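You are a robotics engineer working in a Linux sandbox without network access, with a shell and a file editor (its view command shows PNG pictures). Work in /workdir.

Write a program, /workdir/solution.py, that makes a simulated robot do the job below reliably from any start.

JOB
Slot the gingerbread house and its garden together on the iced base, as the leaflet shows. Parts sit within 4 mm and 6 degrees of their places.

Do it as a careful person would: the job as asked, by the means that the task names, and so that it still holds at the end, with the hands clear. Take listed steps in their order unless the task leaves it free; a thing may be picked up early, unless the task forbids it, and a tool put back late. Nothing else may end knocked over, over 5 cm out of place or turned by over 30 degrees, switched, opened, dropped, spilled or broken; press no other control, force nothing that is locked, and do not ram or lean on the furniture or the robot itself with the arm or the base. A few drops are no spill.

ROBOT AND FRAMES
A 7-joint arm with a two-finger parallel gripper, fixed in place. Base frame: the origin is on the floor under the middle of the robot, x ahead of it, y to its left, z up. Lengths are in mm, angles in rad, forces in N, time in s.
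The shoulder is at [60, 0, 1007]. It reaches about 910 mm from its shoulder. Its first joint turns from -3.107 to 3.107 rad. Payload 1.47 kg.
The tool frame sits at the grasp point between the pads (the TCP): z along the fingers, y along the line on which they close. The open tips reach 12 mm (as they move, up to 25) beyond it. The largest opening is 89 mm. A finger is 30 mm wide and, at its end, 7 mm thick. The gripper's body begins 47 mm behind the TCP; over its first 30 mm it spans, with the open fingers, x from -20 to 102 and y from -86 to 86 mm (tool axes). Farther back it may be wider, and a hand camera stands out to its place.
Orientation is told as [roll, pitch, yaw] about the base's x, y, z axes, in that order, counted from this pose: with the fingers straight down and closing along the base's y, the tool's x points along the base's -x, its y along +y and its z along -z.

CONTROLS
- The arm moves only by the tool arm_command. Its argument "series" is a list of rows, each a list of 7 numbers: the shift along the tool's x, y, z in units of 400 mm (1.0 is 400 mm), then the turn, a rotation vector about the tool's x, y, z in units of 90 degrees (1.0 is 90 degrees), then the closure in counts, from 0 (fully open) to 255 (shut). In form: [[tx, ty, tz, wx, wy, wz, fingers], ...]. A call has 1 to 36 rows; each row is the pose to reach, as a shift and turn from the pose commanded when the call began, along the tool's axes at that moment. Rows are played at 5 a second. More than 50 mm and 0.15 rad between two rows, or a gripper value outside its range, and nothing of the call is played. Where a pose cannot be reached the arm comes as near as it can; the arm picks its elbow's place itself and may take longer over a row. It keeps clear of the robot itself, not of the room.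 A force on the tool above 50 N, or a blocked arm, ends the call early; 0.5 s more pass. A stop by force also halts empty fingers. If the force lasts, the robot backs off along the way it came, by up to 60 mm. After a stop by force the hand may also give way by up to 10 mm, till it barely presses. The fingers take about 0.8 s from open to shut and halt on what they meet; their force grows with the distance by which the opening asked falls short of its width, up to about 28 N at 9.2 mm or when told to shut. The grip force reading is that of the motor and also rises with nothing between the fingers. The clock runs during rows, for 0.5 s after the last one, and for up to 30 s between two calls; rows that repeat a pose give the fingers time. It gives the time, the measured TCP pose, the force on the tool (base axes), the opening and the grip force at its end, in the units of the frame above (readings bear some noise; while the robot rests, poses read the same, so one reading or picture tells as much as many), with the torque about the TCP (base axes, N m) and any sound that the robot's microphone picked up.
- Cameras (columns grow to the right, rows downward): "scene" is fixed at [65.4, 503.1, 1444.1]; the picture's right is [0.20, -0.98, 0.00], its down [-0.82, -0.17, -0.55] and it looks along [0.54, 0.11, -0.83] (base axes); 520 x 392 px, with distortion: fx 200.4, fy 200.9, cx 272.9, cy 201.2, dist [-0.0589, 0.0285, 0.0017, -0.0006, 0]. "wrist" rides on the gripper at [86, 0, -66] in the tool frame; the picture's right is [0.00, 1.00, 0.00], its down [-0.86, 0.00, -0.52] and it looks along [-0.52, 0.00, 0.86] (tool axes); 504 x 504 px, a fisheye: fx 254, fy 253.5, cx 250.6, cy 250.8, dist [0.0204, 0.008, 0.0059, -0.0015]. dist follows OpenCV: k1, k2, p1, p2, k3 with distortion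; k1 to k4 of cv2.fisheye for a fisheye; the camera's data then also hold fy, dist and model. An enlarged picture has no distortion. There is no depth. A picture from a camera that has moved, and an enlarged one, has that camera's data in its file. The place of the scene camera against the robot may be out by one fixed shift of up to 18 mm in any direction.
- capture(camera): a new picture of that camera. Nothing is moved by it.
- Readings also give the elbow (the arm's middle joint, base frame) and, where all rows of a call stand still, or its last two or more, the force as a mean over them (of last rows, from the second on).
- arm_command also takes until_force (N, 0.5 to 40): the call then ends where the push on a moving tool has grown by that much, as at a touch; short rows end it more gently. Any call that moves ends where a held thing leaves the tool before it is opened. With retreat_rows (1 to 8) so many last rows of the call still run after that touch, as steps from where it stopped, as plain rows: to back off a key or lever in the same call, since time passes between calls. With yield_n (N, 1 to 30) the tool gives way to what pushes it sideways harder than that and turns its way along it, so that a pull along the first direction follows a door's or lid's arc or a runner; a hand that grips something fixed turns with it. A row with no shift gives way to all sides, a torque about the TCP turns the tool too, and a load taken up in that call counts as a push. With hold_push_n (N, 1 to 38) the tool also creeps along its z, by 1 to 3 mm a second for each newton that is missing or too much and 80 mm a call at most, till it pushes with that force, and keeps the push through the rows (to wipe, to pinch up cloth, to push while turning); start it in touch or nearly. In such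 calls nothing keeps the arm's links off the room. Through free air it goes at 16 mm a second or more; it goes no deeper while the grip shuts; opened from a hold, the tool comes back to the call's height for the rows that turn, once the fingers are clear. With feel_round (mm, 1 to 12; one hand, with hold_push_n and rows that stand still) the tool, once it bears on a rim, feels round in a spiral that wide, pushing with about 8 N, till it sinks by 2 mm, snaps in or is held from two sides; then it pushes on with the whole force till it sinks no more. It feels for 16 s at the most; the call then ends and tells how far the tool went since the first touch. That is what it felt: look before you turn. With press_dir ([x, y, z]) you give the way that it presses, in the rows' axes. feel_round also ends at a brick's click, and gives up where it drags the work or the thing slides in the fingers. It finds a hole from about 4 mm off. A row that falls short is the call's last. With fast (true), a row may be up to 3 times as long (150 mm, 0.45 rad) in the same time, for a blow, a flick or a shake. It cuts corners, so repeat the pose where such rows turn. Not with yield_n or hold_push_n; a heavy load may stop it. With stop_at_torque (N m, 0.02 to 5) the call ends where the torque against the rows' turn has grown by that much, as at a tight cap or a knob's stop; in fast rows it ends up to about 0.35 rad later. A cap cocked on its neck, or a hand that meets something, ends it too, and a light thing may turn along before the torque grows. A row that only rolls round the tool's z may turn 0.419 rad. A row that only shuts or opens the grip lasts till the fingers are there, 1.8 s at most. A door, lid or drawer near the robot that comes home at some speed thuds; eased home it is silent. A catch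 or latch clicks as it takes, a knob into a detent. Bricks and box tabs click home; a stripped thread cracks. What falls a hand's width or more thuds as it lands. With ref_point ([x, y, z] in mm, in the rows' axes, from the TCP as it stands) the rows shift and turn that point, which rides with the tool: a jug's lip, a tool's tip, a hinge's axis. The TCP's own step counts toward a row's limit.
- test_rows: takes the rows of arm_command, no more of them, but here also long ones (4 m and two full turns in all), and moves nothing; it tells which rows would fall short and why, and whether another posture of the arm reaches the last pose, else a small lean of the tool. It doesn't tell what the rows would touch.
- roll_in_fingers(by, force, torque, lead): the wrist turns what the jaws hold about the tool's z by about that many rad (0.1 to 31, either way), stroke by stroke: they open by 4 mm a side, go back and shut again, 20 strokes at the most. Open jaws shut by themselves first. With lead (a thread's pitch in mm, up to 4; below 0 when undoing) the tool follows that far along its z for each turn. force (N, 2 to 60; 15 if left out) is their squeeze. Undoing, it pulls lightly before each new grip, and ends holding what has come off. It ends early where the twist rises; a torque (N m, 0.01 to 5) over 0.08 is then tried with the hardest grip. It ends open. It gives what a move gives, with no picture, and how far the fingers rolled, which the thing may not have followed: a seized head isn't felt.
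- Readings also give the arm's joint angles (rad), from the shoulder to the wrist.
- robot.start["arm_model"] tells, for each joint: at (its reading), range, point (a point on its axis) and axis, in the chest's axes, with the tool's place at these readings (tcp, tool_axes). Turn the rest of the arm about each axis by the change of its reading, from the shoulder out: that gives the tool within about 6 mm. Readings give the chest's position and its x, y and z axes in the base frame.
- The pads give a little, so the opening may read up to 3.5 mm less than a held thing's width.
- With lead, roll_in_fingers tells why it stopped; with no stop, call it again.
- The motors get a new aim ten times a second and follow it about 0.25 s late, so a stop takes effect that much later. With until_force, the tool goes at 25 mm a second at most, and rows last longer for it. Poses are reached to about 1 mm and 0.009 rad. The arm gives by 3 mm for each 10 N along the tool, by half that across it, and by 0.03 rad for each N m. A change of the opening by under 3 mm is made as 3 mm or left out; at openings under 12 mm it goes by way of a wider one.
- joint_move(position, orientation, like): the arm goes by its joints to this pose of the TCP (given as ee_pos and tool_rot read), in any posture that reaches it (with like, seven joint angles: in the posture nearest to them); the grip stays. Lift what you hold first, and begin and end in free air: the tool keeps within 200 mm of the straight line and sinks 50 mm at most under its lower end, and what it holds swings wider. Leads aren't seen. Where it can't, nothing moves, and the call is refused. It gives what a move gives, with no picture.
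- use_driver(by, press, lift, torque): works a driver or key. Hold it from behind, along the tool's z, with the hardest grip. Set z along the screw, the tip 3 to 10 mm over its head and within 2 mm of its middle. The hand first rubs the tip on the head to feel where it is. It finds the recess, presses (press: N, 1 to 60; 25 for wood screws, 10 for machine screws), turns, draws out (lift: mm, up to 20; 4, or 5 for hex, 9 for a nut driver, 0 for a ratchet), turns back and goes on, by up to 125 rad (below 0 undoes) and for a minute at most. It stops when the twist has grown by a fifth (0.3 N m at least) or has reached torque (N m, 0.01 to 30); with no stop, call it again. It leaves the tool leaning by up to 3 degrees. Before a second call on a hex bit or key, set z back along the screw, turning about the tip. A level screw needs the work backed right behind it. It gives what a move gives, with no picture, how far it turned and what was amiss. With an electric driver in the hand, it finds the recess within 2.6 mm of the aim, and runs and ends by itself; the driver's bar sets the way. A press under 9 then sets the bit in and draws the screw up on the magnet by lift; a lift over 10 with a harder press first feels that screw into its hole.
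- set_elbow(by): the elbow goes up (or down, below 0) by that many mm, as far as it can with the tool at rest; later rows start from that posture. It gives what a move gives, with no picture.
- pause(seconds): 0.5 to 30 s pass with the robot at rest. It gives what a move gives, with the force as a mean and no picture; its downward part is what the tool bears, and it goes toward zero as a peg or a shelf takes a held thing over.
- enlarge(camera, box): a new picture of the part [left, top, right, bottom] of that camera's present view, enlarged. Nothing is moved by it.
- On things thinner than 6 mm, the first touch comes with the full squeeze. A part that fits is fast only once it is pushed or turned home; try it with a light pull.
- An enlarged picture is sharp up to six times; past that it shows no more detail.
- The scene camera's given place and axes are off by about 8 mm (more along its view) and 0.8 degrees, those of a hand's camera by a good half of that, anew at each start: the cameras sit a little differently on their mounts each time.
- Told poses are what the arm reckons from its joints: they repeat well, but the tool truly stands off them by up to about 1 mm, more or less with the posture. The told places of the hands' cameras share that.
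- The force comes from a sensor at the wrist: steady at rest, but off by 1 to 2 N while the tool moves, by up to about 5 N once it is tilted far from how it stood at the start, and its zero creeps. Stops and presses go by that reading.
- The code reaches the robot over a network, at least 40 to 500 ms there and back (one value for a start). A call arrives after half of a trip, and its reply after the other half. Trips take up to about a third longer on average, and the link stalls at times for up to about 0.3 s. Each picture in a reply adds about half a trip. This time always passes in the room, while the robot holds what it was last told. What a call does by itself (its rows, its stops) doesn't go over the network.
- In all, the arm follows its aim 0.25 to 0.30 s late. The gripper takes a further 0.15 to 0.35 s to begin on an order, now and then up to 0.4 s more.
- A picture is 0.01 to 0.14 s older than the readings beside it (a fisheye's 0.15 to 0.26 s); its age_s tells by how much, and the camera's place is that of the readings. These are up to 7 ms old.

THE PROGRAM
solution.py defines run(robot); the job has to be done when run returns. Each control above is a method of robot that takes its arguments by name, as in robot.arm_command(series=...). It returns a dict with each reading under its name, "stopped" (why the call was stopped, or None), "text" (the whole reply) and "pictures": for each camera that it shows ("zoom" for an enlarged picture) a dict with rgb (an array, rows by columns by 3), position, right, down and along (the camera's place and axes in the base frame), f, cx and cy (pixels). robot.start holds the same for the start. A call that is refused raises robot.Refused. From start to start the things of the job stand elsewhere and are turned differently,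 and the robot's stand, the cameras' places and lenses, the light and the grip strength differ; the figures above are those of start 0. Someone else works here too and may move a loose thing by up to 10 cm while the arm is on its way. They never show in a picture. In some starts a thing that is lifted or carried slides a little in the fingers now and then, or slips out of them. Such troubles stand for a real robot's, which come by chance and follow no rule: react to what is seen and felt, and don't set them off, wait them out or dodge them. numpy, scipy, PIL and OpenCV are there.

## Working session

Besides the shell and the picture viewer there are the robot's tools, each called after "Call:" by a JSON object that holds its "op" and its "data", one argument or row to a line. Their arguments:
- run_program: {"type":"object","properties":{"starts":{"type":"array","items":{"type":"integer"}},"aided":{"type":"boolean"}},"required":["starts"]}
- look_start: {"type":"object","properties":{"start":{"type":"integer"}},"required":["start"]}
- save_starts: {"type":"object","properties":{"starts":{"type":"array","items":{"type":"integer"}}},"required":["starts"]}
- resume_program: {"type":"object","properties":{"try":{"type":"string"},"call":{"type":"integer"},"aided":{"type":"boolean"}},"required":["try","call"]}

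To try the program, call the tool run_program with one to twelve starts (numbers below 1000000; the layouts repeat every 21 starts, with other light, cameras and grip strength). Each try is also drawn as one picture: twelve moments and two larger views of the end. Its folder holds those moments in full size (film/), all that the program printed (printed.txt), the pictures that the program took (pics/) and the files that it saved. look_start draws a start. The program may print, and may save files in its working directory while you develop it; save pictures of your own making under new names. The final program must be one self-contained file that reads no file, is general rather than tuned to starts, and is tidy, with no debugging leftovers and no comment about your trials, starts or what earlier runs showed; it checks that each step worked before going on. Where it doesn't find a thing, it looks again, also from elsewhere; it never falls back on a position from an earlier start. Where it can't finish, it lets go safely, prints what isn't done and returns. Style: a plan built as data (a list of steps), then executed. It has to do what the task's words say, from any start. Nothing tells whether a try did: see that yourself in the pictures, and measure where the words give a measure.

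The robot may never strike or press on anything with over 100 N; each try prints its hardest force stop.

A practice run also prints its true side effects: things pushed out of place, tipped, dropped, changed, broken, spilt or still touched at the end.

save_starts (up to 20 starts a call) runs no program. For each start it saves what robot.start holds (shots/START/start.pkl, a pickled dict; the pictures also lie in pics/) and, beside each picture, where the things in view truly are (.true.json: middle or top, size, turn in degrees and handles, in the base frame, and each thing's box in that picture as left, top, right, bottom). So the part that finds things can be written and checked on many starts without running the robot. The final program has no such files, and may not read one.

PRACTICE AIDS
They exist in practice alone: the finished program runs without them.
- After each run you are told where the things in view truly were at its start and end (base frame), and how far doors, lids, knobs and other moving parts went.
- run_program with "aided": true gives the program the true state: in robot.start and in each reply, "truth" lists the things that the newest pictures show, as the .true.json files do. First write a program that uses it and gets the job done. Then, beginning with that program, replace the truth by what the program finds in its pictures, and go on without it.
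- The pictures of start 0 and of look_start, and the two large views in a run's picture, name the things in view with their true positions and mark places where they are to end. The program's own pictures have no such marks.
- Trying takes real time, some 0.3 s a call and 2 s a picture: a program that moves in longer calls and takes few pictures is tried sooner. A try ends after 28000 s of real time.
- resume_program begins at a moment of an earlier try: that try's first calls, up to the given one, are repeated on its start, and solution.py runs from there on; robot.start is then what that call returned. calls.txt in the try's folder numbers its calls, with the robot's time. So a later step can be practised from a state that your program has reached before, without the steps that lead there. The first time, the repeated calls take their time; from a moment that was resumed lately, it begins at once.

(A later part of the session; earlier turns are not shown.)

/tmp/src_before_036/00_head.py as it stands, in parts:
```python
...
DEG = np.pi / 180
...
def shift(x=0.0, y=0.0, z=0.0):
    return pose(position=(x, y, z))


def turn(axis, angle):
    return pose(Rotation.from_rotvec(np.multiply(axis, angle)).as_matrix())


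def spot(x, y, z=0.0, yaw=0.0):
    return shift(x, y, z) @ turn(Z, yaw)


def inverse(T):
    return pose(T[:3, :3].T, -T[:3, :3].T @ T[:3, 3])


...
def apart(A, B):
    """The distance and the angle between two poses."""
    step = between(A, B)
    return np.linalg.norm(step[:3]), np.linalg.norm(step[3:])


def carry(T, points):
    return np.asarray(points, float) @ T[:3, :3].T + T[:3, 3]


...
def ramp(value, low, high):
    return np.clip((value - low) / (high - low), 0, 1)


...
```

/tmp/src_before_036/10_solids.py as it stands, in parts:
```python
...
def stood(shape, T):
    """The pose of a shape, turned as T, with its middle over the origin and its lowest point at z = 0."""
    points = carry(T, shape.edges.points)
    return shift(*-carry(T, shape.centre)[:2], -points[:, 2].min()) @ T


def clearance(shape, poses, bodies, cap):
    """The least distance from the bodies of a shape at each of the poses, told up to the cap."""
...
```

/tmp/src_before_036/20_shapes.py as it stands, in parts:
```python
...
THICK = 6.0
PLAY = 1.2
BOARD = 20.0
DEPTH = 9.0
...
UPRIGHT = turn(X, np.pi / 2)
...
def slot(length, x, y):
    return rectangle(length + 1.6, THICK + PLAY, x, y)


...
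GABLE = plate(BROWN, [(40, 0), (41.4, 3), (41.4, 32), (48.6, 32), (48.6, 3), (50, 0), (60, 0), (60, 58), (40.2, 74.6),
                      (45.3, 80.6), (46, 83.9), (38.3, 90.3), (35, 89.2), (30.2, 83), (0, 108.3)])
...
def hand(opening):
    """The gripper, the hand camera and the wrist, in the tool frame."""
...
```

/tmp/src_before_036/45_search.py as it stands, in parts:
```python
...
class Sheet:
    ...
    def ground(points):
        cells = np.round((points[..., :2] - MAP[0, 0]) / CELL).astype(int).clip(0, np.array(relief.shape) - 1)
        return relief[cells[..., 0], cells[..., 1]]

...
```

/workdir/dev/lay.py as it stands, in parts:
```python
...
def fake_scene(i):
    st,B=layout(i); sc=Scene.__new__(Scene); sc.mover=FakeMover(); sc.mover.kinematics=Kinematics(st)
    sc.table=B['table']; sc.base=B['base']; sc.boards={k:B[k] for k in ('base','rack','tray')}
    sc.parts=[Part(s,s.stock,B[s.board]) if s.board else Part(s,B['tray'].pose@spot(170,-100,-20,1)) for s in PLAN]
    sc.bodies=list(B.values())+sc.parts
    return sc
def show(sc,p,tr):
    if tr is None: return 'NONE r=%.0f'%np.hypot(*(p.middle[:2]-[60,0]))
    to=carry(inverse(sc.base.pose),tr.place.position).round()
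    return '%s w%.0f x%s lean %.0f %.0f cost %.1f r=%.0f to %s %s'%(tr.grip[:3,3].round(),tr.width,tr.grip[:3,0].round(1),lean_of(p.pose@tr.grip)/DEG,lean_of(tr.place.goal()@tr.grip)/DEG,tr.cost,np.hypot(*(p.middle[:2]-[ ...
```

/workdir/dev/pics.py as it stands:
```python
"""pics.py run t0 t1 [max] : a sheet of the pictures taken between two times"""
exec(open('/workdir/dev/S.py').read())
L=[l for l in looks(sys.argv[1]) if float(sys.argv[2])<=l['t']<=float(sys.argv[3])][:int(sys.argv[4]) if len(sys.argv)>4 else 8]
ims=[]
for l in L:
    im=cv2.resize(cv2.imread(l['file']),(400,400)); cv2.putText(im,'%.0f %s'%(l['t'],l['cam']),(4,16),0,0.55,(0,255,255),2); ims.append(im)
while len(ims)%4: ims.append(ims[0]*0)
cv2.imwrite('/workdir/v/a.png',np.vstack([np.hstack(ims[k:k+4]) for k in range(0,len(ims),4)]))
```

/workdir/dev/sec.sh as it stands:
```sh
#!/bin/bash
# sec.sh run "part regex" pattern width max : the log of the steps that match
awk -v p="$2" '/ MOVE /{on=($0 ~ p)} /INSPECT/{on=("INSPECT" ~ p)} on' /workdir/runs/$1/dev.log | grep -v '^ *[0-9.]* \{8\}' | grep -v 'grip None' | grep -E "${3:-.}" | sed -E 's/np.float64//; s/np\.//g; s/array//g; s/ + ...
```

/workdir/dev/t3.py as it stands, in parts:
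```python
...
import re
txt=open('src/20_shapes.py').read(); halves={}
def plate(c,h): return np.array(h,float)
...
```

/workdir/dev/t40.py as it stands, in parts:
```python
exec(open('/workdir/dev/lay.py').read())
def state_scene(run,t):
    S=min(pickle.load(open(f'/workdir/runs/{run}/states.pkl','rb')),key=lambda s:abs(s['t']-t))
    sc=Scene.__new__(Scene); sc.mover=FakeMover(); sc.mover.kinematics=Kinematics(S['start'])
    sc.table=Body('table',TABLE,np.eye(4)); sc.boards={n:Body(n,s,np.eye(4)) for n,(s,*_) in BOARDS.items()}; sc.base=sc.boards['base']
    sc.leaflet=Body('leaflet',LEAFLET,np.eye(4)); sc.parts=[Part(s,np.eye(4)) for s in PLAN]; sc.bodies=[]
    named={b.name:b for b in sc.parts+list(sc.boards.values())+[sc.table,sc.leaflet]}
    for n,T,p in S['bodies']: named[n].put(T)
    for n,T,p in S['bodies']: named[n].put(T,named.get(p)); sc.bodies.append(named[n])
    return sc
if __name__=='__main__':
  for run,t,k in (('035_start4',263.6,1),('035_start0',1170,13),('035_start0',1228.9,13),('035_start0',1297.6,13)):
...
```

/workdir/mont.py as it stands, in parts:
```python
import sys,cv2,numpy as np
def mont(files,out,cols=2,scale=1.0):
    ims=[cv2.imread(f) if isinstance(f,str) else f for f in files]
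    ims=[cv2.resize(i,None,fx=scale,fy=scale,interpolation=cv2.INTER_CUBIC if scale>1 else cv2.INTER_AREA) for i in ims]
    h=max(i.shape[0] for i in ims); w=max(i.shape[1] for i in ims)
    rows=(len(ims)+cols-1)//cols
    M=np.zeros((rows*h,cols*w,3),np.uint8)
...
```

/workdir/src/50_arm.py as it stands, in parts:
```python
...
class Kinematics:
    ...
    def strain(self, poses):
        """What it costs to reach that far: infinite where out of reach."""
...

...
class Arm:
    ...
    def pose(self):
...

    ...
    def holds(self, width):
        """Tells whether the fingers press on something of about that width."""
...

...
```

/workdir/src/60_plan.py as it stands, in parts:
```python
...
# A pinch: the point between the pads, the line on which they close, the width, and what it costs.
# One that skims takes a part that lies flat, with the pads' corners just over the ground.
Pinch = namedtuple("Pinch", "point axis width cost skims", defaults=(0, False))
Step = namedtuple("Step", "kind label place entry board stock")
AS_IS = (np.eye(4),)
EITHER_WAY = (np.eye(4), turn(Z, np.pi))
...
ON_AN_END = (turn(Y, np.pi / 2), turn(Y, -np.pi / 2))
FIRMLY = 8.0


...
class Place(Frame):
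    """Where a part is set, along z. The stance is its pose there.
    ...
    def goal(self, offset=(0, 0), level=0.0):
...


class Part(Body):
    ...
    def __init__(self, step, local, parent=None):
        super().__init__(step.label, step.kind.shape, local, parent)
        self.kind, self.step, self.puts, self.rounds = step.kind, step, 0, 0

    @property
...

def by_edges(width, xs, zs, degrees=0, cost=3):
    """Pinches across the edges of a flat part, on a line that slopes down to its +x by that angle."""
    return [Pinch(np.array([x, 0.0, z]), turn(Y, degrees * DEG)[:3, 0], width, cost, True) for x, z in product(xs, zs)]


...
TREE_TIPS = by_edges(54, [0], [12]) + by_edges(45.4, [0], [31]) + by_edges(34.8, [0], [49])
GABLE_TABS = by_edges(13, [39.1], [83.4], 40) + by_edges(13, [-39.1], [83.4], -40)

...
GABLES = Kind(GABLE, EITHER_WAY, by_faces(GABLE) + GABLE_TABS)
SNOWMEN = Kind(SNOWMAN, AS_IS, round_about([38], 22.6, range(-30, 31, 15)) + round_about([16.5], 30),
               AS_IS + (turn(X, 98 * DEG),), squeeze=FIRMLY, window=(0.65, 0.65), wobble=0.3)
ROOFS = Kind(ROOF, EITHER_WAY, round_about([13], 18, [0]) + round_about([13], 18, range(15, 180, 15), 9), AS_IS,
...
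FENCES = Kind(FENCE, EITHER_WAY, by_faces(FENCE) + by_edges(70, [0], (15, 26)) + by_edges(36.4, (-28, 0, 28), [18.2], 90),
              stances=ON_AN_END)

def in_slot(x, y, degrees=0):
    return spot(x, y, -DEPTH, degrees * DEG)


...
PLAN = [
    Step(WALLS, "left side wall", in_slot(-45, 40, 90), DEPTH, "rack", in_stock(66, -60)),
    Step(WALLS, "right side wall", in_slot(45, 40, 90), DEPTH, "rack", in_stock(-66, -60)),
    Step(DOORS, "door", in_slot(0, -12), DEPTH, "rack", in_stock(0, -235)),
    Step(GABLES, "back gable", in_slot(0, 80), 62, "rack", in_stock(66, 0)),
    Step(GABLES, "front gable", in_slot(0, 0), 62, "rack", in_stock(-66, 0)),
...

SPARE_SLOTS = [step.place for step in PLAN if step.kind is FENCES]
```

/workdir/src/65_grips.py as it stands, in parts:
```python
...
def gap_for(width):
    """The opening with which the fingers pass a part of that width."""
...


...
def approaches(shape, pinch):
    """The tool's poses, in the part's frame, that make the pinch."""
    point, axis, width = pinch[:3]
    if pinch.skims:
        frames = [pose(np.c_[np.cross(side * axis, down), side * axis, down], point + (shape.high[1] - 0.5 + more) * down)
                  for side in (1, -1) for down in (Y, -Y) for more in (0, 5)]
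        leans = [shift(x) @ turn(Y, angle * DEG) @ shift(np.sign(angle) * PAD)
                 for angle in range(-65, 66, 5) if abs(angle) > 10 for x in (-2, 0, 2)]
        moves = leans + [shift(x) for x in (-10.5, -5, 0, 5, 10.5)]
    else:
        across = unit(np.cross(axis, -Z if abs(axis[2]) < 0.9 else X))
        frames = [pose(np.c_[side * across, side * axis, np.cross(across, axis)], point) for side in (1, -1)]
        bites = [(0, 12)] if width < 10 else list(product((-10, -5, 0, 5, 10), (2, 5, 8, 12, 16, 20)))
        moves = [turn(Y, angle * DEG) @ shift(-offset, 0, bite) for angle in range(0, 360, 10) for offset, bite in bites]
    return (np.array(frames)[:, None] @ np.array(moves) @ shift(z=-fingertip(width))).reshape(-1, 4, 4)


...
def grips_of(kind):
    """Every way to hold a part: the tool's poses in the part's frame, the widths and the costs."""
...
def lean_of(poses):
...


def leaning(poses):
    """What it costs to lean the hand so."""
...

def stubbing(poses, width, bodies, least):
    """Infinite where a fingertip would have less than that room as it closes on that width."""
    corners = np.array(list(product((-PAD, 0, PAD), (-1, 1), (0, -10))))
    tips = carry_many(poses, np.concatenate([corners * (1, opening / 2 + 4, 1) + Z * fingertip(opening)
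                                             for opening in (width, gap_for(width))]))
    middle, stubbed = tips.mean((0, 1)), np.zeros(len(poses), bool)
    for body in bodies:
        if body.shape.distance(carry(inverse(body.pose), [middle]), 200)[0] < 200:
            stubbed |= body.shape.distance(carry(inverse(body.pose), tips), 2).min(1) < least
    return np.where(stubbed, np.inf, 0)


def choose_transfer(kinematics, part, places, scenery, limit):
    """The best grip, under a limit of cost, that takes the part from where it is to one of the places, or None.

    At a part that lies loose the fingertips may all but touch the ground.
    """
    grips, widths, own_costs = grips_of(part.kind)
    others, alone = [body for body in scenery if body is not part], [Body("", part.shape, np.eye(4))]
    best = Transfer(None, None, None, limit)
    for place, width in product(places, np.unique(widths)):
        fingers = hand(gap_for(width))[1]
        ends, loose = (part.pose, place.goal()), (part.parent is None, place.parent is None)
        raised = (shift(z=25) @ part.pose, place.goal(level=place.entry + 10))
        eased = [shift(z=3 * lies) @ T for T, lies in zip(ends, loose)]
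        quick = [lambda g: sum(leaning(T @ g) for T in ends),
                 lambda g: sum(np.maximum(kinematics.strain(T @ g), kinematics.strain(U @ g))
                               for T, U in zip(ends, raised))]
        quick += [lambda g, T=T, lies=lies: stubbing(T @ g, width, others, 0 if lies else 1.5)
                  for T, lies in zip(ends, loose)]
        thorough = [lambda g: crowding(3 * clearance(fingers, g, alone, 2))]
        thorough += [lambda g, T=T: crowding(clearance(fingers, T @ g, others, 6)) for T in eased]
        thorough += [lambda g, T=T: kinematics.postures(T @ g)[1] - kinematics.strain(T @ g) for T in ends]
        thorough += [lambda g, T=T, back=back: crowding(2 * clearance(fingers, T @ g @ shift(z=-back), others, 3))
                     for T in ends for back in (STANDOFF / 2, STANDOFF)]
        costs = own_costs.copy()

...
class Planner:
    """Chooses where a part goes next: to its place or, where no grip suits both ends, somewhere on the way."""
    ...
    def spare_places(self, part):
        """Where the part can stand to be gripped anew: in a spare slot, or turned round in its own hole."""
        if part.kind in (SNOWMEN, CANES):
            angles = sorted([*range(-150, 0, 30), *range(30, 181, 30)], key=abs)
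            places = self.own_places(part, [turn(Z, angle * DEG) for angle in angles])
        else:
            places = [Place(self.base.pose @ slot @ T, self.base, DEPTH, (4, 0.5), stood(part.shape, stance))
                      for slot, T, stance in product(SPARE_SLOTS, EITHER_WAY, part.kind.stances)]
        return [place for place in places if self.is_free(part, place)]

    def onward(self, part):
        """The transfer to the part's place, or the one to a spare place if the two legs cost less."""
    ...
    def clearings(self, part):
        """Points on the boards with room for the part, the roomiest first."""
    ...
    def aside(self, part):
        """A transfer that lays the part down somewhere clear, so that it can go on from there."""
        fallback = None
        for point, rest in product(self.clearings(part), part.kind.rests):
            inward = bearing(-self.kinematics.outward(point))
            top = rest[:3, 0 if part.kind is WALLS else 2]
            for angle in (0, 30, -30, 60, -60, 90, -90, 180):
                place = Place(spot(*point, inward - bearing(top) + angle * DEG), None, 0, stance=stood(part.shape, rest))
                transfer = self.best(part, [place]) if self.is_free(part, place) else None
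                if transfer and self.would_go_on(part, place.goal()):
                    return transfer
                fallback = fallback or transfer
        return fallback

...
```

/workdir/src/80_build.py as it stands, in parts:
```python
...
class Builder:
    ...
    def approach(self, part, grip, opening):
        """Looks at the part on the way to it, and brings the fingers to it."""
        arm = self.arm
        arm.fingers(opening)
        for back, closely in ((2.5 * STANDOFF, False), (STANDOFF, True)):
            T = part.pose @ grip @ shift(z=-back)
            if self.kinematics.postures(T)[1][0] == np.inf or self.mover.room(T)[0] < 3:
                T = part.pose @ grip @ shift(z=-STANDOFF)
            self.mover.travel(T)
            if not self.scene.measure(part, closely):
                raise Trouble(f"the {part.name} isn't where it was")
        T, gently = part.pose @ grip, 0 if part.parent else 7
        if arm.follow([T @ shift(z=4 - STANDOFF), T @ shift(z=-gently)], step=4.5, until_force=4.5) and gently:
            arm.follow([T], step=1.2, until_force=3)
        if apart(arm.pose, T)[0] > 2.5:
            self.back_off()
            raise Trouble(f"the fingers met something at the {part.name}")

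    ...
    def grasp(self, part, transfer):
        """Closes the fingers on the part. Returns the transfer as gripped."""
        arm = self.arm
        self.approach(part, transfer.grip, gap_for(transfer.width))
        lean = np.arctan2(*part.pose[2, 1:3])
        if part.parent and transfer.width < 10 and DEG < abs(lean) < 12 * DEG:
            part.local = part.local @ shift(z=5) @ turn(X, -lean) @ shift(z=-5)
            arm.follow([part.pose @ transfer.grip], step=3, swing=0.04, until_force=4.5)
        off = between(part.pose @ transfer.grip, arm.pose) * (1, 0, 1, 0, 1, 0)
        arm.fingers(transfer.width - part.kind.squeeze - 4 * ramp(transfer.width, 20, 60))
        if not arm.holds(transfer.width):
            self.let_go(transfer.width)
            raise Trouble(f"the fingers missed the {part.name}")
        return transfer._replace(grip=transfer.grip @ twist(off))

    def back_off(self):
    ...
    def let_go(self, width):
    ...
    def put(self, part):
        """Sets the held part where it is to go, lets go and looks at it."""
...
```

View /workdir/v/a.png

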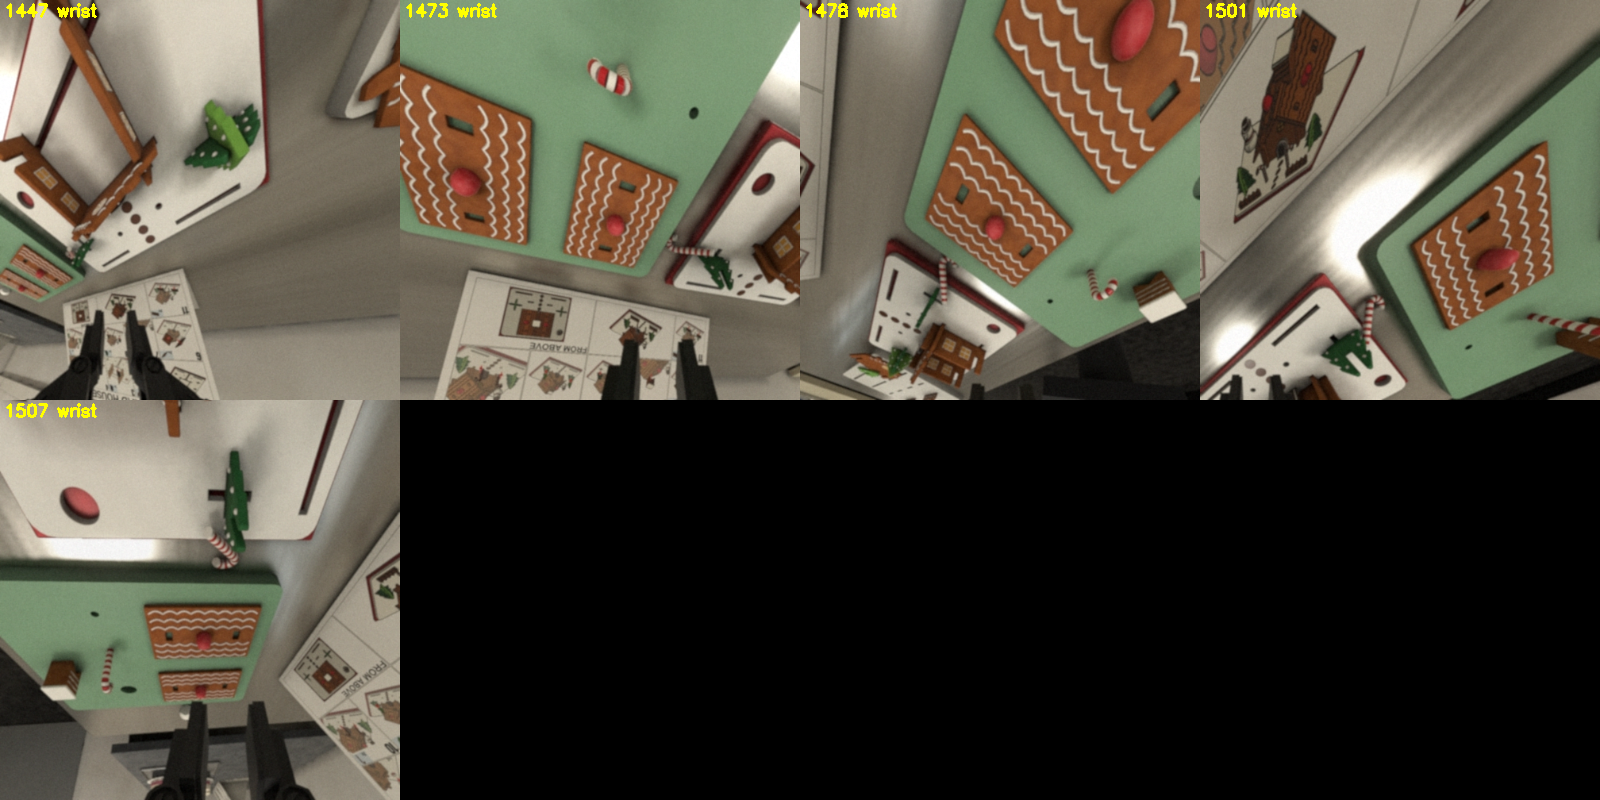

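```bash
cd /workdir; head -1 dev/t40.py; cat dev/S.py | head -40; dev/sec.sh 038_start26 "left candy" "STOP|TROUBLE|RECOG|examined|grip|closed|PROBE|held|SOUNDED" 170 16;  echo; dev/sec.sh 038_start25 "left fence" "TROUBLE|RECOG|examined|SLID|grip|closed" 130 22
```

```text
exec(open('/workdir/dev/lay.py').read())
"""offline helpers on top of the sources"""
import glob,sys,os,json,pickle,time
for _f in sorted(glob.glob('/workdir/src/[0-9]*.py')): exec(compile(open(_f).read(),_f,'exec'),globals())
sys.path.insert(0,'/workdir')
from mont import mont
np.set_printoptions(precision=2,suppress=True,linewidth=200)
def loadpic(f):
    d=json.load(open(f[:-4]+'.json'))
    for k in ('position','right','down','along','dist'):
        if k in d: d[k]=np.array(d[k],float)
    d['rgb']=cv2.imread(f)[...,::-1].copy(); d['file']=f; return d
def loadrun(r,kind=''):
    return [loadpic(f) for f in sorted(glob.glob(f'/workdir/runs/{r}/pics/*{kind}.png'),key=lambda f:int(os.path.basename(f).split('_')[0]))]
MOUNT0=pose(Rotation.from_matrix(np.array([[0,1,0],[-0.8557,0,-0.5175],[-0.5175,0,0.8557]]).T).as_matrix(),[86.15,0.1,-66.4])
def wview(pic,cam,w=89):
    tool=Frame(told_pose(pic)@inverse(MOUNT0)); return View(pic,cam,tool,Body('hand',hand(int(round(w)))[0],np.eye(4),tool))
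def draw(view,outlines,s=1.0):
    im=cv2.resize(np.ascontiguousarray(view.picture['rgb'][...,::-1]),None,fx=s,fy=s,interpolation=cv2.INTER_CUBIC)
    for o in outlines:
        if o.view is not view: continue
        u=view.project(carry(o.body.pose,o.points)); m=o.matched() if o.places is not None else np.zeros(len(u))
        for k,(p,g) in enumerate(zip(u,m)):
            cv2.circle(im,tuple(np.round(((p+.5)*s-.5)*4).astype(int).tolist()),4,(255,255,0) if g>.3 else (255,0,255),-1,cv2.LINE_AA,2)
    return im
def ortho(view,T,x0,x1,y0,y1,s):
    xs=np.arange(x0,x1,1/s)+.5/s; ys=np.arange(y1,y0,-1/s)-.5/s
    A,B=np.meshgrid(xs,ys); u=view.project(carry(T,np.stack([A,B,0*A],-1))).astype(np.float32)
    return cv2.remap(np.ascontiguousarray(view.picture['rgb'][...,::-1]),u[...,0],u[...,1],cv2.INTER_CUBIC)
def grid(im,x0,x1,y0,y1,s,step=10,lab=20):
    ov=im.copy()
    for x in range(int(np.ceil(x0/step))*step,int(x1)+1,step):
        u=int(round((x-x0)*s-.5)); cv2.line(ov,(u,0),(u,im.shape[0]),(255,255,0),1)
    for y in range(int(np.ceil(y0/step))*step,int(y1)+1,step):
        v=int(round((y1-y)*s-.5)); cv2.line(ov,(0,v),(im.shape[1],v),(255,255,0),1)
    im=cv2.addWeighted(ov,0.3,im,0.7,0)
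    for x in range(int(np.ceil(x0/lab))*lab,int(x1)+1,lab): cv2.putText(im,str(x),(int((x-x0)*s)+1,12),0,0.4,(0,255,255),1)
    for y in range(int(np.ceil(y0/lab))*lab,int(y1)+1,lab): cv2.putText(im,str(y),(1,int((y1-y)*s)-2),0,0.4,(0,255,255),1)
    return im
def looks(run):
    """the views that Eyes.look took, with the bodies as then believed"""
1447.7 grip (([12., 0., 72.]), ([-1. , 0. , 0.2]), 'lean 12 10 cost 4.2', 'w', (8.0), 'to', ([-34., -58., -9.])) 3.2s
1465.2 closed 8.0 F 27.8 joints [ 0.36 -0.05 -0.74 2.55 0.25 0.72 -2.15]
1471.0 STOP INJECTED drop, left the tool [0.5, -0.1, 0.1] w 0.0
1471.0 TROUBLE the arm didn't get through
1485.3 RECOGNISE (True_, False_) [405. -97. 768.] [393.7 -87.5 788. ] [0.58 0.31 0.76] TRUE [-10.8 -9.9 4.3] yaw -6.2 tilt 4
1506.0 RECOGNISE (True_, True_) [394. -88. 788.] [394. -83.5 790.5] [0.77 0.29 0.57] TRUE [-13.6 -10.2 8.7] yaw 2.8 tilt 4
1545.6 examined True [-212.7 61.8 11.8 13.2 -52.2 -8.1] TRUE [-13.1 -9.3 7.5] yaw 5.0 tilt 4
1562.8 examined True [-0.8 1. 0.5 0. -0.2 -0.7] TRUE [-0.4 -0.8 -1. ] yaw 0.6 tilt 0
1567.4 grip (([11., 0., 61.]), ([ 0.9, 0. , -0.5]), 'lean 27 30 cost 4.8', 'w', (8.0), 'to', ([-34., -58., -9.])) 0.3s
1578.3 STOP  8: forcee [1.2, -0.7, -0.1] w 19.2
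1579.7 closed 10.9 F 27.9 joints [ 0.17 0.23 -0.64 2.29 0.44 1.11 -2.24]
1583.4 TROUBLE the fingers missed the left candy cane
1594.8 RECOGNISE (True_, True_) [397. -85. 768.] [402.6 -84.1 788.9] [0.77 0.01 0.64] TRUE [-14.3 0.5 6.3] yaw 0.9 tilt 2
1618.8 examined True [-214.5 49.1 9.5 -0. -50.2 -1.1] TRUE [-14.3 1. 5.8] yaw 1.4 tilt 2
1633.8 examined True [-0.6 0.7 0.3 0.2 -0. -0.4] TRUE [-0.2 -0.5 -0.9] yaw 0.6 tilt 0
1638.4 grip (([11., 0., 61.]), ([ 0.9, 0. , -0.5]), 'lean 20 30 cost 4.5', 'w', (8.0), 'to', ([-34., -58., -9.])) 0.3s

1528.6 grip (([ 0., 0., 42.]), ([1., 0., 0.]), 'lean 0 0 cost 2.2', 'w', (6.0), 'to', ([-78., -94., -9.])) 0.2s
1550.9 closed 5.4 F 20.1 joints [ 1.16 0.56 -0.59 1.94 0.44 0.78 2.04]
1556.6 TROUBLE the arm didn't get through
1576.5 RECOGNISE (True_, False_) [495. 290. 768.] [502.7 310.9 778.6] [-0.03 -0.05 1. ] TRUE [ 0.3 1.2 -11.6] yaw -0.0 tilt 0
1596.2 RECOGNISE (True_, False_) [503. 311. 779.] [502.5 312.3 780.9] [0.15 0.31 0.94] TRUE [ -0.7 -4.6 -13.1] yaw 2.0 tilt 0
1615.2 RECOGNISE (True_, False_) [503. 312. 781.] [529.5 320.2 788.3] [-0.68 0.67 0.3 ] 
1652.1 RECOGNISE (True_, True_) [576. 368. 768.] [500.6 311.9 780.3] [-0. 0.16 0.99] TRUE [ 0.8 -0.7 -13.4] yaw -0.3 tilt 0
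1670.1 examined False [-175.9 65.9 10.7 9.3 -0.4 -7.2] TRUE [ 0.8 -0.7 -13.4] yaw -0.3 tilt 0
1680.7 RECOGNISE (True_, True_) [501. 312. 780.] [500.8 312. 779.4] [0. 0.16 0.99] TRUE [ 0.7 -0.7 -12.4] yaw -0.2 tilt 0
1700.1 examined False [-175.8 66.1 9.7 9.2 -0.9 -7.2] TRUE [ 0.7 -0.7 -12.4] yaw -0.2 tilt 0
1710.8 RECOGNISE (True_, False_) [501. 312. 779.] [481.2 285.9 781.8] [ 0.24 -0.17 -0.96] 
1731.6 RECOGNISE (True_, False_) [525. 57. 768.] [572.2 164. 792. ] [ 0.79 -0.56 -0.25] 
1747.2 RECOGNISE (True_, False_) [572. 164. 792.] [573. 155.6 815.4] [0.4 0.73 0.55] 
1765.6 RECOGNISE (True_, False_) [573. 156. 815.] [503.8 82.7 789.8] [ 0.48 -0. -0.87] 
1789.4 RECOGNISE (True_, False_) [374. 704. 768.] [484.9 710.9 841.2] [-0.95 -0.3 -0.1 ] 
1803.9 RECOGNISE (True_, False_) [485. 711. 841.] [433.4 816.4 882.9] [-0.47 0.37 -0.8 ] 
1822.9 RECOGNISE (True_, False_) [433. 816. 883.] [460.9 857. 756.4] [-0.07 -0.69 -0.72] 
1861.0 RECOGNISE (True_, False_) [ 520. -240. 768.] [ 556. -105.8 769.5] [ 0.24 0.51 -0.82] 
1875.7 RECOGNISE (False_, False_) [ 556. -106. 769.] [ 556. -105.8 769.5] [ 0.24 0.51 -0.82] 
1912.7 RECOGNISE (False_, False_) [ 338. -552. 768.] [ 556. -105.8 769.5] [ 0.24 0.51 -0.82] 
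1935.6 RECOGNISE (True_, False_) [ 714. -576. 768.] [ 732.3 -573.2 779.1] [0.83 0.37 0.41] 
1956.9 RECOGNISE (True_, False_) [ 732. -573. 779.] [ 575.2 -685.3 757.7] [ 0.32 -0.93 0.2 ] 
```

```bash
cd /workdir; cat dev/lay.py | head -30; cat > dev/t42.py <<'E'
exec(open('/workdir/dev/lay.py').read())
src=open('/workdir/dev/t40.py').read(); exec(src[src.index('def state_scene'):src.index("if __name__")])
sc=state_scene('038_start23',714.8); p=sc.parts[5]; P=Planner(sc); print(p.pose.round(2), p in sc.bodies, p.parent)
print('tray frame', carry(inverse(sc.boards['tray'].pose), [p.middle, p.position]))
grips,widths,costs=grips_of(p.kind); K=P.kinematics; others=[b for b in sc.bodies if b is not p]
for w in np.unique(widths):
    g=grips[widths==w]; T=p.pose@g; ok=np.isfinite(leaning(T)); print(w,len(g),'lean',ok.sum())
    ok&=np.isfinite(np.maximum(K.strain(T),K.strain(shift(z=25)@T))); print(' reach',ok.sum())
    ok&=np.isfinite(stubbing(T,w,others,0)); print(' stub',ok.sum())
    if ok.any():
        c=clearance(hand(gap_for(w))[1],shift(z=3)@T[ok],others,6); print(' room',(c>1.5).sum(), c.max(), (lean_of(T[ok])/DEG).round()[c>1.5][:20])
print([(b.name, clearance(p.shape,p.pose,[b],40)[0].round(1)) for b in others if clearance(p.shape,p.pose,[b],40)[0]<40])
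E
python3 dev/t42.py; python3 dev/pics.py 038_start23 670 692 4
```

```text
exec(open('/workdir/dev/S.py').read())
def layout(i):
    st=pickle.load(open(f'/workdir/shots/{i}/start.pkl','rb'))
    t=json.load(open(f'/workdir/shots/{i}/pics/000_scene.true.json'))['things']
    g=lambda n:[x for x in t if x['name']==n]
    b=g('iced house base')[0]; base=Body('base',BASE,spot(*b['centre'][:2],761,b['yaw']*DEG))
    G=g('gingerbread gable'); rack=Body('rack',RACK,spot(*np.mean([x['centre'][:2] for x in G],0),760,G[0]['yaw']*DEG))
    G=g('gingerbread roof panel'); tray=Body('tray',TRAY,spot(*np.mean([x['centre'][:2] for x in G],0),760,G[0]['yaw']*DEG))
    return st,dict(base=base,rack=rack,tray=tray,table=Body('table',TABLE,shift(z=740)))

class FakeMover: pass
def fake_scene(i):
    st,B=layout(i); sc=Scene.__new__(Scene); sc.mover=FakeMover(); sc.mover.kinematics=Kinematics(st)
    sc.table=B['table']; sc.base=B['base']; sc.boards={k:B[k] for k in ('base','rack','tray')}
    sc.parts=[Part(s,s.stock,B[s.board]) if s.board else Part(s,B['tray'].pose@spot(170,-100,-20,1)) for s in PLAN]
    sc.bodies=list(B.values())+sc.parts
    return sc
def show(sc,p,tr):
    if tr is None: return 'NONE r=%.0f'%np.hypot(*(p.middle[:2]-[60,0]))
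    to=carry(inverse(sc.base.pose),tr.place.position).round()
    return '%s w%.0f x%s lean %.0f %.0f cost %.1f r=%.0f to %s %s'%(tr.grip[:3,3].round(),tr.width,tr.grip[:3,0].round(1),lean_of(p.pose@tr.grip)/DEG,lean_of(tr.place.goal()@tr.grip)/DEG,tr.cost,np.hypot(*(p.middle[:2]-[60,0])),to,'' if tr.place.parent else 'LAY')
[[ -0.04  -0.63   0.77 751.36]
 [ -0.29  -0.74  -0.61  92.94]
 [  0.96  -0.25  -0.15 759.49]
 [  0.     0.     0.     1.  ]] True None
tray frame [[195.22 -23.31  -4.41]
 [167.22 -26.33  -0.07]]
22.6 2210 lean 246
 reach 0
 stub 0
30.0 25152 lean 5896
 reach 2968
 stub 512
 room 419 6.0 [41. 41. 41. 41. 26. 26. 26. 26. 26. 26. 26. 26. 34. 34. 34. 34. 34. 34. 43. 43.]
[('table', np.float64(1.3)), ('tray', np.float64(29.7))]
```

View /workdir/v/a.png

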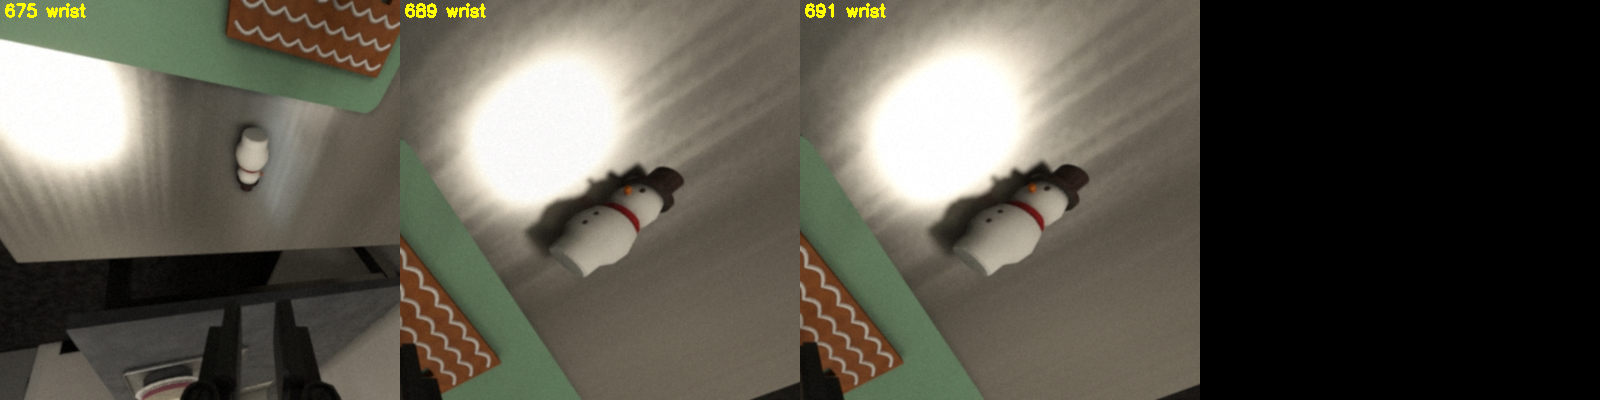

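```bash
cd /workdir; cp -r src /tmp/src_before_039; python3 - <<'E'
import sys; sys.path.insert(0,'/workdir/dev'); from ed import sub
# snowman rolls
sub('60_plan.py','''               AS_IS + (turn(X, 98 * DEG),), squeeze''','''               AS_IS + ROLLED, squeeze''')
sub('60_plan.py','''FIRMLY = 8.0
''','''ROLLED = tuple(turn(X, 98 * DEG) @ turn(Z, angle * DEG) for angle in range(0, 360, 15))
FIRMLY = 8.0
''')
sub('65_grips.py','''        fallback = None
        for point, rest in product(self.clearings(part), part.kind.rests):
''','''        fallback, rests = None, sorted(part.kind.rests, key=lambda rest: -rest[2, :3] @ part.pose[2, :3])
        for point, rest in product(self.clearings(part), rests[:6]):
''')
# gable leans
sub('60_plan.py','''# One that skims takes a part that lies flat, with the pads' corners just over the ground.
Pinch = namedtuple("Pinch", "point axis width cost skims", defaults=(0, False))''','''# One that skims takes a part that lies flat, with the pads' corners just over the ground and the
# hand leaning by up to that many degrees.
Pinch = namedtuple("Pinch", "point axis width cost skims", defaults=(0, 0))''')
sub('60_plan.py','''def by_edges(width, xs, zs, degrees=0, cost=3):
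    """Pinches across the edges of a flat part, on a line that slopes down to its +x by that angle."""
    return [Pinch(np.array([x, 0.0, z]), turn(Y, degrees * DEG)[:3, 0], width, cost, True) for x, z in product(xs, zs)]''',
'''def by_edges(width, xs, zs, degrees=0, lean=65):
    """Pinches across the edges of a flat part, on a line that slopes down to its +x by that angle."""
    return [Pinch(np.array([x, 0.0, z]), turn(Y, degrees * DEG)[:3, 0], width, 3, lean) for x, z in product(xs, zs)]''')
sub('60_plan.py','by_edges(13, [39.1], [83.4], 40) + by_edges(13, [-39.1], [83.4], -40)','by_edges(13, [39.1], [83.4], 40, 30) + by_edges(13, [-39.1], [83.4], -40, 30)')
sub('65_grips.py','for angle in range(-65, 66, 5) if','for angle in range(-pinch.skims, pinch.skims + 1, 5) if')
sub('60_plan.py','''SPARE_SLOTS = [step.place for step in PLAN if step.kind is FENCES]
''','''
def propped(x, angle):
    """The foot and the stance of a flat part that leans, at that slope, on the front end of a side wall."""
    return shift(x, -16 - (53 * np.cos(angle) + 3.5) / np.sin(angle)), turn(X, angle - np.pi / 2) @ shift(y=-THICK / 2)


SPARE_SLOTS = [step.place for step in PLAN if step.kind is FENCES]
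PROPS = [propped(x, degrees * DEG) for degrees in (55, 62) for x in (45, -45)]
''')
sub('65_grips.py','''        """Where the part can stand to be gripped anew: in a spare slot, or turned round in its own hole."""''','''        """Where the part can stand to be gripped anew: turned round in its own hole, propped up, or in a spare slot."""''')
sub('65_grips.py','''        else:
            places = [Place(self.base.pose @ slot @ T''','''        elif part.kind is GABLES:
            places = [Place(self.base.pose @ foot, None, 0, stance=stance @ T)
                      for (foot, stance), T in product(PROPS, EITHER_WAY)]
        else:
            places = [Place(self.base.pose @ slot @ T''')
# failed grips
sub('60_plan.py','''        self.kind, self.step, self.puts, self.rounds = step.kind, step, 0, 0
''','''        self.kind, self.step, self.puts, self.rounds, self.vain_grips = step.kind, step, 0, 0, []
''')
sub('65_grips.py','''def stubbing(''','''def repeating(poses, vain):
    """What it costs to come with the fingers much as they came in vain before."""
    offsets = np.linalg.norm(poses[:, :3, 2:] - vain[:3, 2:], axis=1)
    return 8 * ramp(-offsets @ (40, 1), -30, -8)


def stubbing(''')
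sub('65_grips.py','''        quick += [lambda g, T=T, lies=lies: stubbing(''','''        quick += [lambda g, T=T: repeating(part.pose @ g, T) for T in part.vain_grips]
        quick += [lambda g, T=T, lies=lies: stubbing(''')
sub('80_build.py','''        if apart(arm.pose, T)[0] > 2.5:
            self.back_off()
''','''        if apart(arm.pose, T)[0] > (4 if gently else 2.5):
            part.vain_grips.append(T)
            self.back_off()
''')
sub('80_build.py','''        if not arm.holds(transfer.width):
            self.let_go(transfer.width)
''','''        if not arm.holds(transfer.width):
            part.vain_grips.append(arm.pose)
            self.let_go(transfer.width)
''')
E
cat >> dev/t42.py <<'E'
t0=time.time(); tr=P.onward(p) or P.aside(p); print(show(sc,p,tr), time.time()-t0)
p.put(tr.place.goal()); tr=P.onward(p); print(show(sc,p,tr))
for run,ts in (('038_start23',(341.9,384.7)),('038_start24',(350.9,381.1)),('038_start28',(483.3,525.4))):
  for t in ts:
    sc=state_scene(run,t); p=sc.parts[3]; P=Planner(sc); t0=time.time(); tr=P.onward(p) or P.aside(p); print(run,t,show(sc,p,tr),'%.1f'%(time.time()-t0))
    p.put(tr.place.goal()); tr=P.onward(p); print('    then',show(sc,p,tr))
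E
python3 dev/t42.py | tail -14; ls dev; sed -n 40,70p dev/S.py
```

```text
 stub 512
 room 419 6.0 [41. 41. 41. 41. 26. 26. 26. 26. 26. 26. 26. 26. 34. 34. 34. 34. 34. 34. 43. 43.]
[('table', np.float64(1.3)), ('tray', np.float64(29.7))]
[ 17. -10.  11.] w30 x[-0.4  0.2 -0.9] lean 26 26 cost 9.5 r=717 to [-402.  167.   -1.] LAY 9.839990377426147
[ 10. -18.  47.] w23 x[ 0.4 -0.7 -0.6] lean 59 40 cost 15.7 r=535 to [-112.   70.   -9.] 
038_start23 341.9 [38. 27. 82.] w13 x[-0.6 -0.5 -0.7] lean 25 30 cost 22.5 r=735 to [225. -65.  -1.] LAY 5.8
    then NONE r=672
038_start23 384.7 [46. 21. 91.] w13 x[-0.6 -0.3 -0.7] lean 15 15 cost 13.2 r=673 to [225. -65.  -1.] LAY 3.8
    then NONE r=672
038_start24 350.9 [-43. -26.  88.] w13 x[ 0.6  0.3 -0.7] lean 15 15 cost 13.5 r=628 to [-100.  -75.    0.] LAY 0.3
    then [ 46. -17.  91.] w13 x[-0.6  0.  -0.8] lean 0 55 cost 18.5 r=467 to [ 45. -57.   0.] LAY
038_start24 381.1 [ 46. -17.  91.] w13 x[-0.6  0.  -0.8] lean 0 55 cost 18.6 r=468 to [ 45. -57.   0.] LAY 0.6
    then [  0.   0. 102.] w6 x[-1.  0.  0.] lean 35 0 cost 1.9 r=488 to [-0. 80. -9.] 
038_start28 483.3 NONE r=767 0.3
S.py
_state.py
b38.py
ba0.py
drops.py
ed.py
fits.py
hooks.py
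kin.py
lay.py
lib0.py
log.sh
mkresume.py
pics.py
sec.sh
t1.py
t10.py
t11.py
t12.py
t13.py
t14.py
t15.py
t16.py
t17.py
t18.py
t19.py
t2.py
t20.py
t21.py
t22.py
t23.py
t24.py
t25.py
t3.py
t30.py
t31.py
t32.py
t33.py
t34.py
t4.py
t40.py
t42.py
t5.py
t6.py
t7.py
t8.py
t9.py
util.py
which.py
x1.py
x10.py
x11.py
x12.py
x13.py
x14.py
x15.py
x16.py
x2.py
x20.py
x21.py
x3.py
x4.py
x41.py
x5.py
x6.py
x7.py
x8.py
x9.py
xh.py
    """the views that Eyes.look took, with the bodies as then believed"""
    L=pickle.load(open(f'/workdir/runs/{run}/looks.pkl','rb'))
    files=sorted(glob.glob(f'/workdir/runs/{run}/pics/*.png'),key=lambda f:int(os.path.basename(f).split('_')[0]))
    files=[f for f in files if not os.path.basename(f).startswith('000_')]
    files=files[len(files)-len(L):]
    for l,f in zip(L,files): l['file']=f
    return L
def lview(l):
    c=Camera(l['camlocal']); c.gains=l['gains']
    return View(loadpic(l['file']),c,Frame(l['carrier']),Body('hand',hand(l['w'])[l['cam']=='scene'],l['hand']))
def lbodies(l):
    sh={s.label:s.kind.shape for s in PLAN}|dict(table=TABLE,base=BASE,rack=RACK,tray=TRAY,leaflet=LEAFLET)
    B={n:Body(n,sh[n],T) for n,T,p in l['bodies']}
    for n,T,p in l['bodies']:
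        if p in B: B[n].put(T,B[p])
    return BTraceback (most recent call last):
  File "/workdir/dev/t42.py", line 18, in <module>
    p.put(tr.place.goal()); tr=P.onward(p); print('    then',show(sc,p,tr))
          ^^^^^^^^
AttributeError: 'NoneType' object has no attribute 'place'
```

```bash
cd /workdir; for a in "21 right.light" "22 right.light" "27 left.light" "25 right.dark" "26 left.side"; do set -- $a; echo "== $a"; dev/sec.sh 038_start$1 "$2" "TROUBLE|SLID|closed|PROBE|examined" 88 16 | cut -d' ' -f2-12 | tr '\n' ';' | cut -c1-900; echo; done
```

```text
== 21 right.light
closed 5.3 F 22.6 joints [ 1.18 0.53 0.09 1.85 -0.06;TROUBLE the arm didn't get through;examined True [-37.8 308.2 4.7 11.4 11.4 -84.4] TRUE [-1.2 -0.3;examined True [-0.6 0.5 0.1 0.1 0. -0.4] TRUE [-0.2 -0.3;examined True [ 0.2 0.1 0.1 0.5 0.3 -1.6] TRUE [-1.;examined True [-0.2 0.9 0.3 0.2 0.1 0.2] TRUE [ 0.1;examined True [-0.1 -0.5 1.3 -0.7 0.5 0.3] ;examined True [-0.2 1.1 -0.5 2.2 0.1 1.1] TRUE [ 0.4;closed 5.3 F 22.0 joints [ 0.72 0.48 0.49 1.97 -0.22;PROBE [0. 0.] at [-0.17 -0.11 -0.13 0.09 0.04 -0.01] F;examined True [ 59. -178.7 -0.5 2.1 -2. -89.9] TRUE [0.8;closed 5.3 F 21.6 joints [ 0.41 0.36 0.55 2.19 -0.27;PROBE [0. 0.] at [ 0.4 -0.15 -0.45 0.04 0.01 -0.01];examined True [ 0.4 0.1 -0. 0.3 0.2 -1. ] TRUE;

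== 22 right.light
957.4 closed 5.3 F 26.1 joints [ 1. 0.67 0.38 1.68;964.1 TROUBLE the arm didn't get through;examined True [ 8.7 255.4 -11.2 27.4 -1.1 -4.6] TRUE [-0.1;examined True [-0.6 -0.3 0.3 -0.1 0.1 -0.1] TRUE [ 1.4;examined True [-0.2 -0.3 0.3 -0.2 -0. 0.7] TRUE [ 0.2;examined True [-0.4 -0.5 -0.1 -1.8 0.3 -1.1] TRUE [ 0.4;examined True [-0. -0.7 -0.4 -1.8 0.1 1.1] TRUE [ 0.;closed 43.3 F 15.5 joints [ 1.41 0.69 -0.38 1.65 0.38;PROBE [0. 0.] at [-0.19 0.13 0.08 0.22 -0.01 -0.14] F;examined True [ 1. -0.2 -0.4 0.1 -0.4 -0.1] TRUE [;

== 27 left.light
842.9 closed 5.5 F 22.5 joints [ 0.73 0.79 -0.1 1.41;849.1 TROUBLE the arm didn't get through;863.8 examined False [ 0. -0. 0. 0. 0. -0.] TRUE;908.0 examined True [ 116.8 -4.8 37.2 -1.3 -102.1 1.1] TRUE;922.3 examined True [ 0.5 -0.2 0.2 -0.2 0.1 0.9] TRUE;935.5 examined True [-0.6 -1.3 -0.1 -0.1 0.1 -0.6] TRUE [-0.2;946.7 examined True [ 0.2 -0.5 -0.1 -0.3 -0.2 -0.1] TRUE;955.8 examined True [ 0.4 -1.2 -0.6 -0. -0.2 -0.2] ;969.1 examined True [-0.1 -0.1 -0.3 -0.3 -0.2 0.5] TRUE [0.1;993.4 closed 5.5 F 22.1 joints [-0.27 0.61 0.55 1.99 0.8;PROBE [0. 0.] at [ 0.11 -0.71 -1.1 0.06 0.17 -0.05];examined True [ 58.4 180.1 -0.4 0.2 0.2 -89.9] TRUE [;closed 5.5 F 22.2 joints [ 0.64 0.06 -0.07 2.5 0.01;PROBE [0. 0.] at [-0.27 -0.23 0.21 0.14 0.07 -0.07] F;examined True [-59.2 -23.2 0.3 0.3 0.1 89.9] TRUE [-0.1 -0.4;closed 5.5 F 22.2 joints [ 0.61 0.41 -0.18 2.07 0.12;

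== 25 right.dark
811.4 closed 5.1 F 20.2 joints [ 0.41 0.96 0.45 1.23;818.8 TROUBLE the arm didn't get through;examined True [512.8 -82.8 -2.9 -3. 0.3 -7.1] TRUE [ 0.2;closed 5.4 F 19.7 joints [ 0.94 0.91 -0.34 1.29 0.44;PROBE [0. 0.] at [-0.12 0.51 -1.5 0.25 -0.01 0.06] F;examined True [-0.6 0.9 -0.2 0.3 0. 0.6] TRUE [-0.9 -0.3;

== 26 left.side
201.6 closed 5.6 F 26.7 joints [0.1 0.6 0.49 1.85 0.01;208.2 TROUBLE the arm didn't get through;251.3 examined True [ 23.5 162.8 6.9 0.7 -0.9 -81.7] TRUE;272.3 closed 5.6 F 26.5 joints [0.35 0.59 0.19 1.73 0.07;294.0 PROBE [0. 0.] at [-0.26 0.33 4.87 0.28 0.28 0.22];320.6 PROBE [1.1 0.1] at [ 0.9 0.28 5.02 -0.08 0.2;351.2 PROBE [-0.3 -0.6] at [-0.53 -0.82 3.56 0.29 -0.06 -0.03];357.8 examined True [ 3.2 -0.6 4.7 -0.1 -4.7 -0.1] TRUE;363.9 examined True [ 3.2 -0.5 4.8 -0.1 -4.7 -0.5] TRUE;376.4 closed 5.6 F 26.8 joints [ 0.04 0.35 0.29 2.12;394.0 PROBE [0. 0.] at [ 0.07 -0.15 0.2 -0.08 -0.09;399.9 examined True [ 0.7 -1.1 0.1 -0.7 -0. 0.2] TRUE;
```

```bash
cd /workdir; python3 - <<'E'
import sys; sys.path.insert(0,'/workdir/dev'); from ed import sub
sub('60_plan.py','''# One that skims takes a part that lies flat, with the pads' corners just over the ground and the
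# hand leaning by up to that many degrees.
Pinch = namedtuple("Pinch", "point axis width cost skims", defaults=(0, 0))''','''# One that skims takes a part that lies flat, with the pads' corners just over the ground.
Pinch = namedtuple("Pinch", "point axis width cost skims", defaults=(0, False))''')
sub('60_plan.py','degrees=0, lean=65):','degrees=0):')
sub('60_plan.py','width, 3, lean) for','width, 3, True) for')
sub('60_plan.py','by_edges(13, [39.1], [83.4], 40, 30) + by_edges(13, [-39.1], [83.4], -40, 30)','by_edges(TAB, [39.1], [83.4], 40) + by_edges(TAB, [-39.1], [83.4], -40)')
sub('20_shapes.py','PLAY = 1.2\n','TAB = 13.0\nPLAY = 1.2\n')
sub('65_grips.py','for angle in range(-pinch.skims, pinch.skims + 1, 5) if','for angle in range(-65, 66, 5) if')
sub('65_grips.py','''    At a part that lies loose the fingertips may all but touch the ground.
''','''    At a part that lies loose the fingertips may all but touch the ground. A tab gives too poor a hold
    to slot a gable in.
''')
sub('65_grips.py','''    for place, width in product(places, np.unique(widths)):
''','''    for place, width in product(places, np.unique(widths)):
        if place.parent and width == TAB:
            continue
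''')
sub('60_plan.py','for degrees in (55, 62) for','for degrees in (55, 45, 65, 38) for')
E
cat > dev/t43.py <<'E'
exec(open('/workdir/dev/lay.py').read())
src=open('/workdir/dev/t40.py').read(); exec(src[src.index('def state_scene'):src.index("if __name__")])
def chain(sc,p,tag):
    P=Planner(sc); out=[]; t0=time.time()
    for _ in range(4):
        tr=P.onward(p) or P.aside(p)
        if tr is None: out.append('NONE'); break
        out.append('w%d %.0f/%.0f c%.0f %s'%(tr.width,lean_of(p.pose@tr.grip)/DEG,lean_of(tr.place.goal()@tr.grip)/DEG,tr.cost,'HOME' if tr.place.parent else 'a%.0f'%(np.arcsin(tr.place.goal()[2,2])/DEG)))
        if tr.place.parent: break
        p.put(tr.place.goal())
    print(tag,' | '.join(out),'%.0fs'%(time.time()-t0))
for run,ts in (('038_start23',(341.9,384.7)),('038_start24',(350.9,)),('038_start28',(483.3,525.4))):
  for t in ts:
    sc=state_scene(run,t); chain(sc,sc.parts[3],run)
rng=np.random.default_rng(0)
for i in (2,4,5,6,8,9,10):
  for k in (3,4):
    sc=fake_scene(i)
    for q in sc.parts[:k]: q.put(sc.base.pose@q.step.place,sc.base)
    p=sc.parts[k]; p.put(sc.boards['rack'].pose@spot(66*(1 if k==3 else -1),-55,0,rng.uniform(0,6.28))@stood(GABLE,UPRIGHT)); chain(sc,p,(i,k))
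E
python3 dev/t43.py
```

```text
038_start23 w13 25/30 c22 a0 | w13 50/37 c17 a65 | w6 32/20 c2 HOME 18s
038_start23 w13 50/37 c17 a65 | w6 32/20 c2 HOME 13s
038_start24 w13 40/33 c19 a55 | w6 35/0 c2 HOME 2s
038_start28 w13 37/50 c23 a0 | w13 0/65 c18 a65 | w6 25/0 c1 HOME 5s
038_start28 w13 0/65 c18 a65 | w6 25/0 c1 HOME 4s
(2, 3) w13 15/15 c15 a0 | w13 55/36 c19 a65 | w6 32/20 c3 HOME 17s
(2, 4) NONE 1s
(4, 3) w13 20/55 c23 a38 | w6 55/20 c4 HOME 8s
(4, 4) NONE 1s
(5, 3) w13 0/55 c19 a55 | w6 35/0 c2 HOME 2s
(5, 4) w13 30/63 c21 a38 | w6 55/20 c5 HOME 7s
(6, 3) w13 0/55 c16 a55 | w6 35/0 c2 HOME 2s
(6, 4) w13 25/66 c21 a45 | w6 45/0 c5 HOME 12s
(8, 3) w13 0/55 c18 a55 | w6 35/0 c2 HOME 1s
(8, 4) w13 0/55 c20 a55 | w6 35/0 c2 HOME 1s
(9, 3) w13 15/57 c17 a45 | w6 45/0 c4 HOME 13s
(9, 4) NONE 1s
(10, 3) w13 0/55 c21 a55 | w6 35/0 c2 HOME 3s
(10, 4) w13 15/57 c25 a45 | w6 48/20 c5 HOME 8s
```

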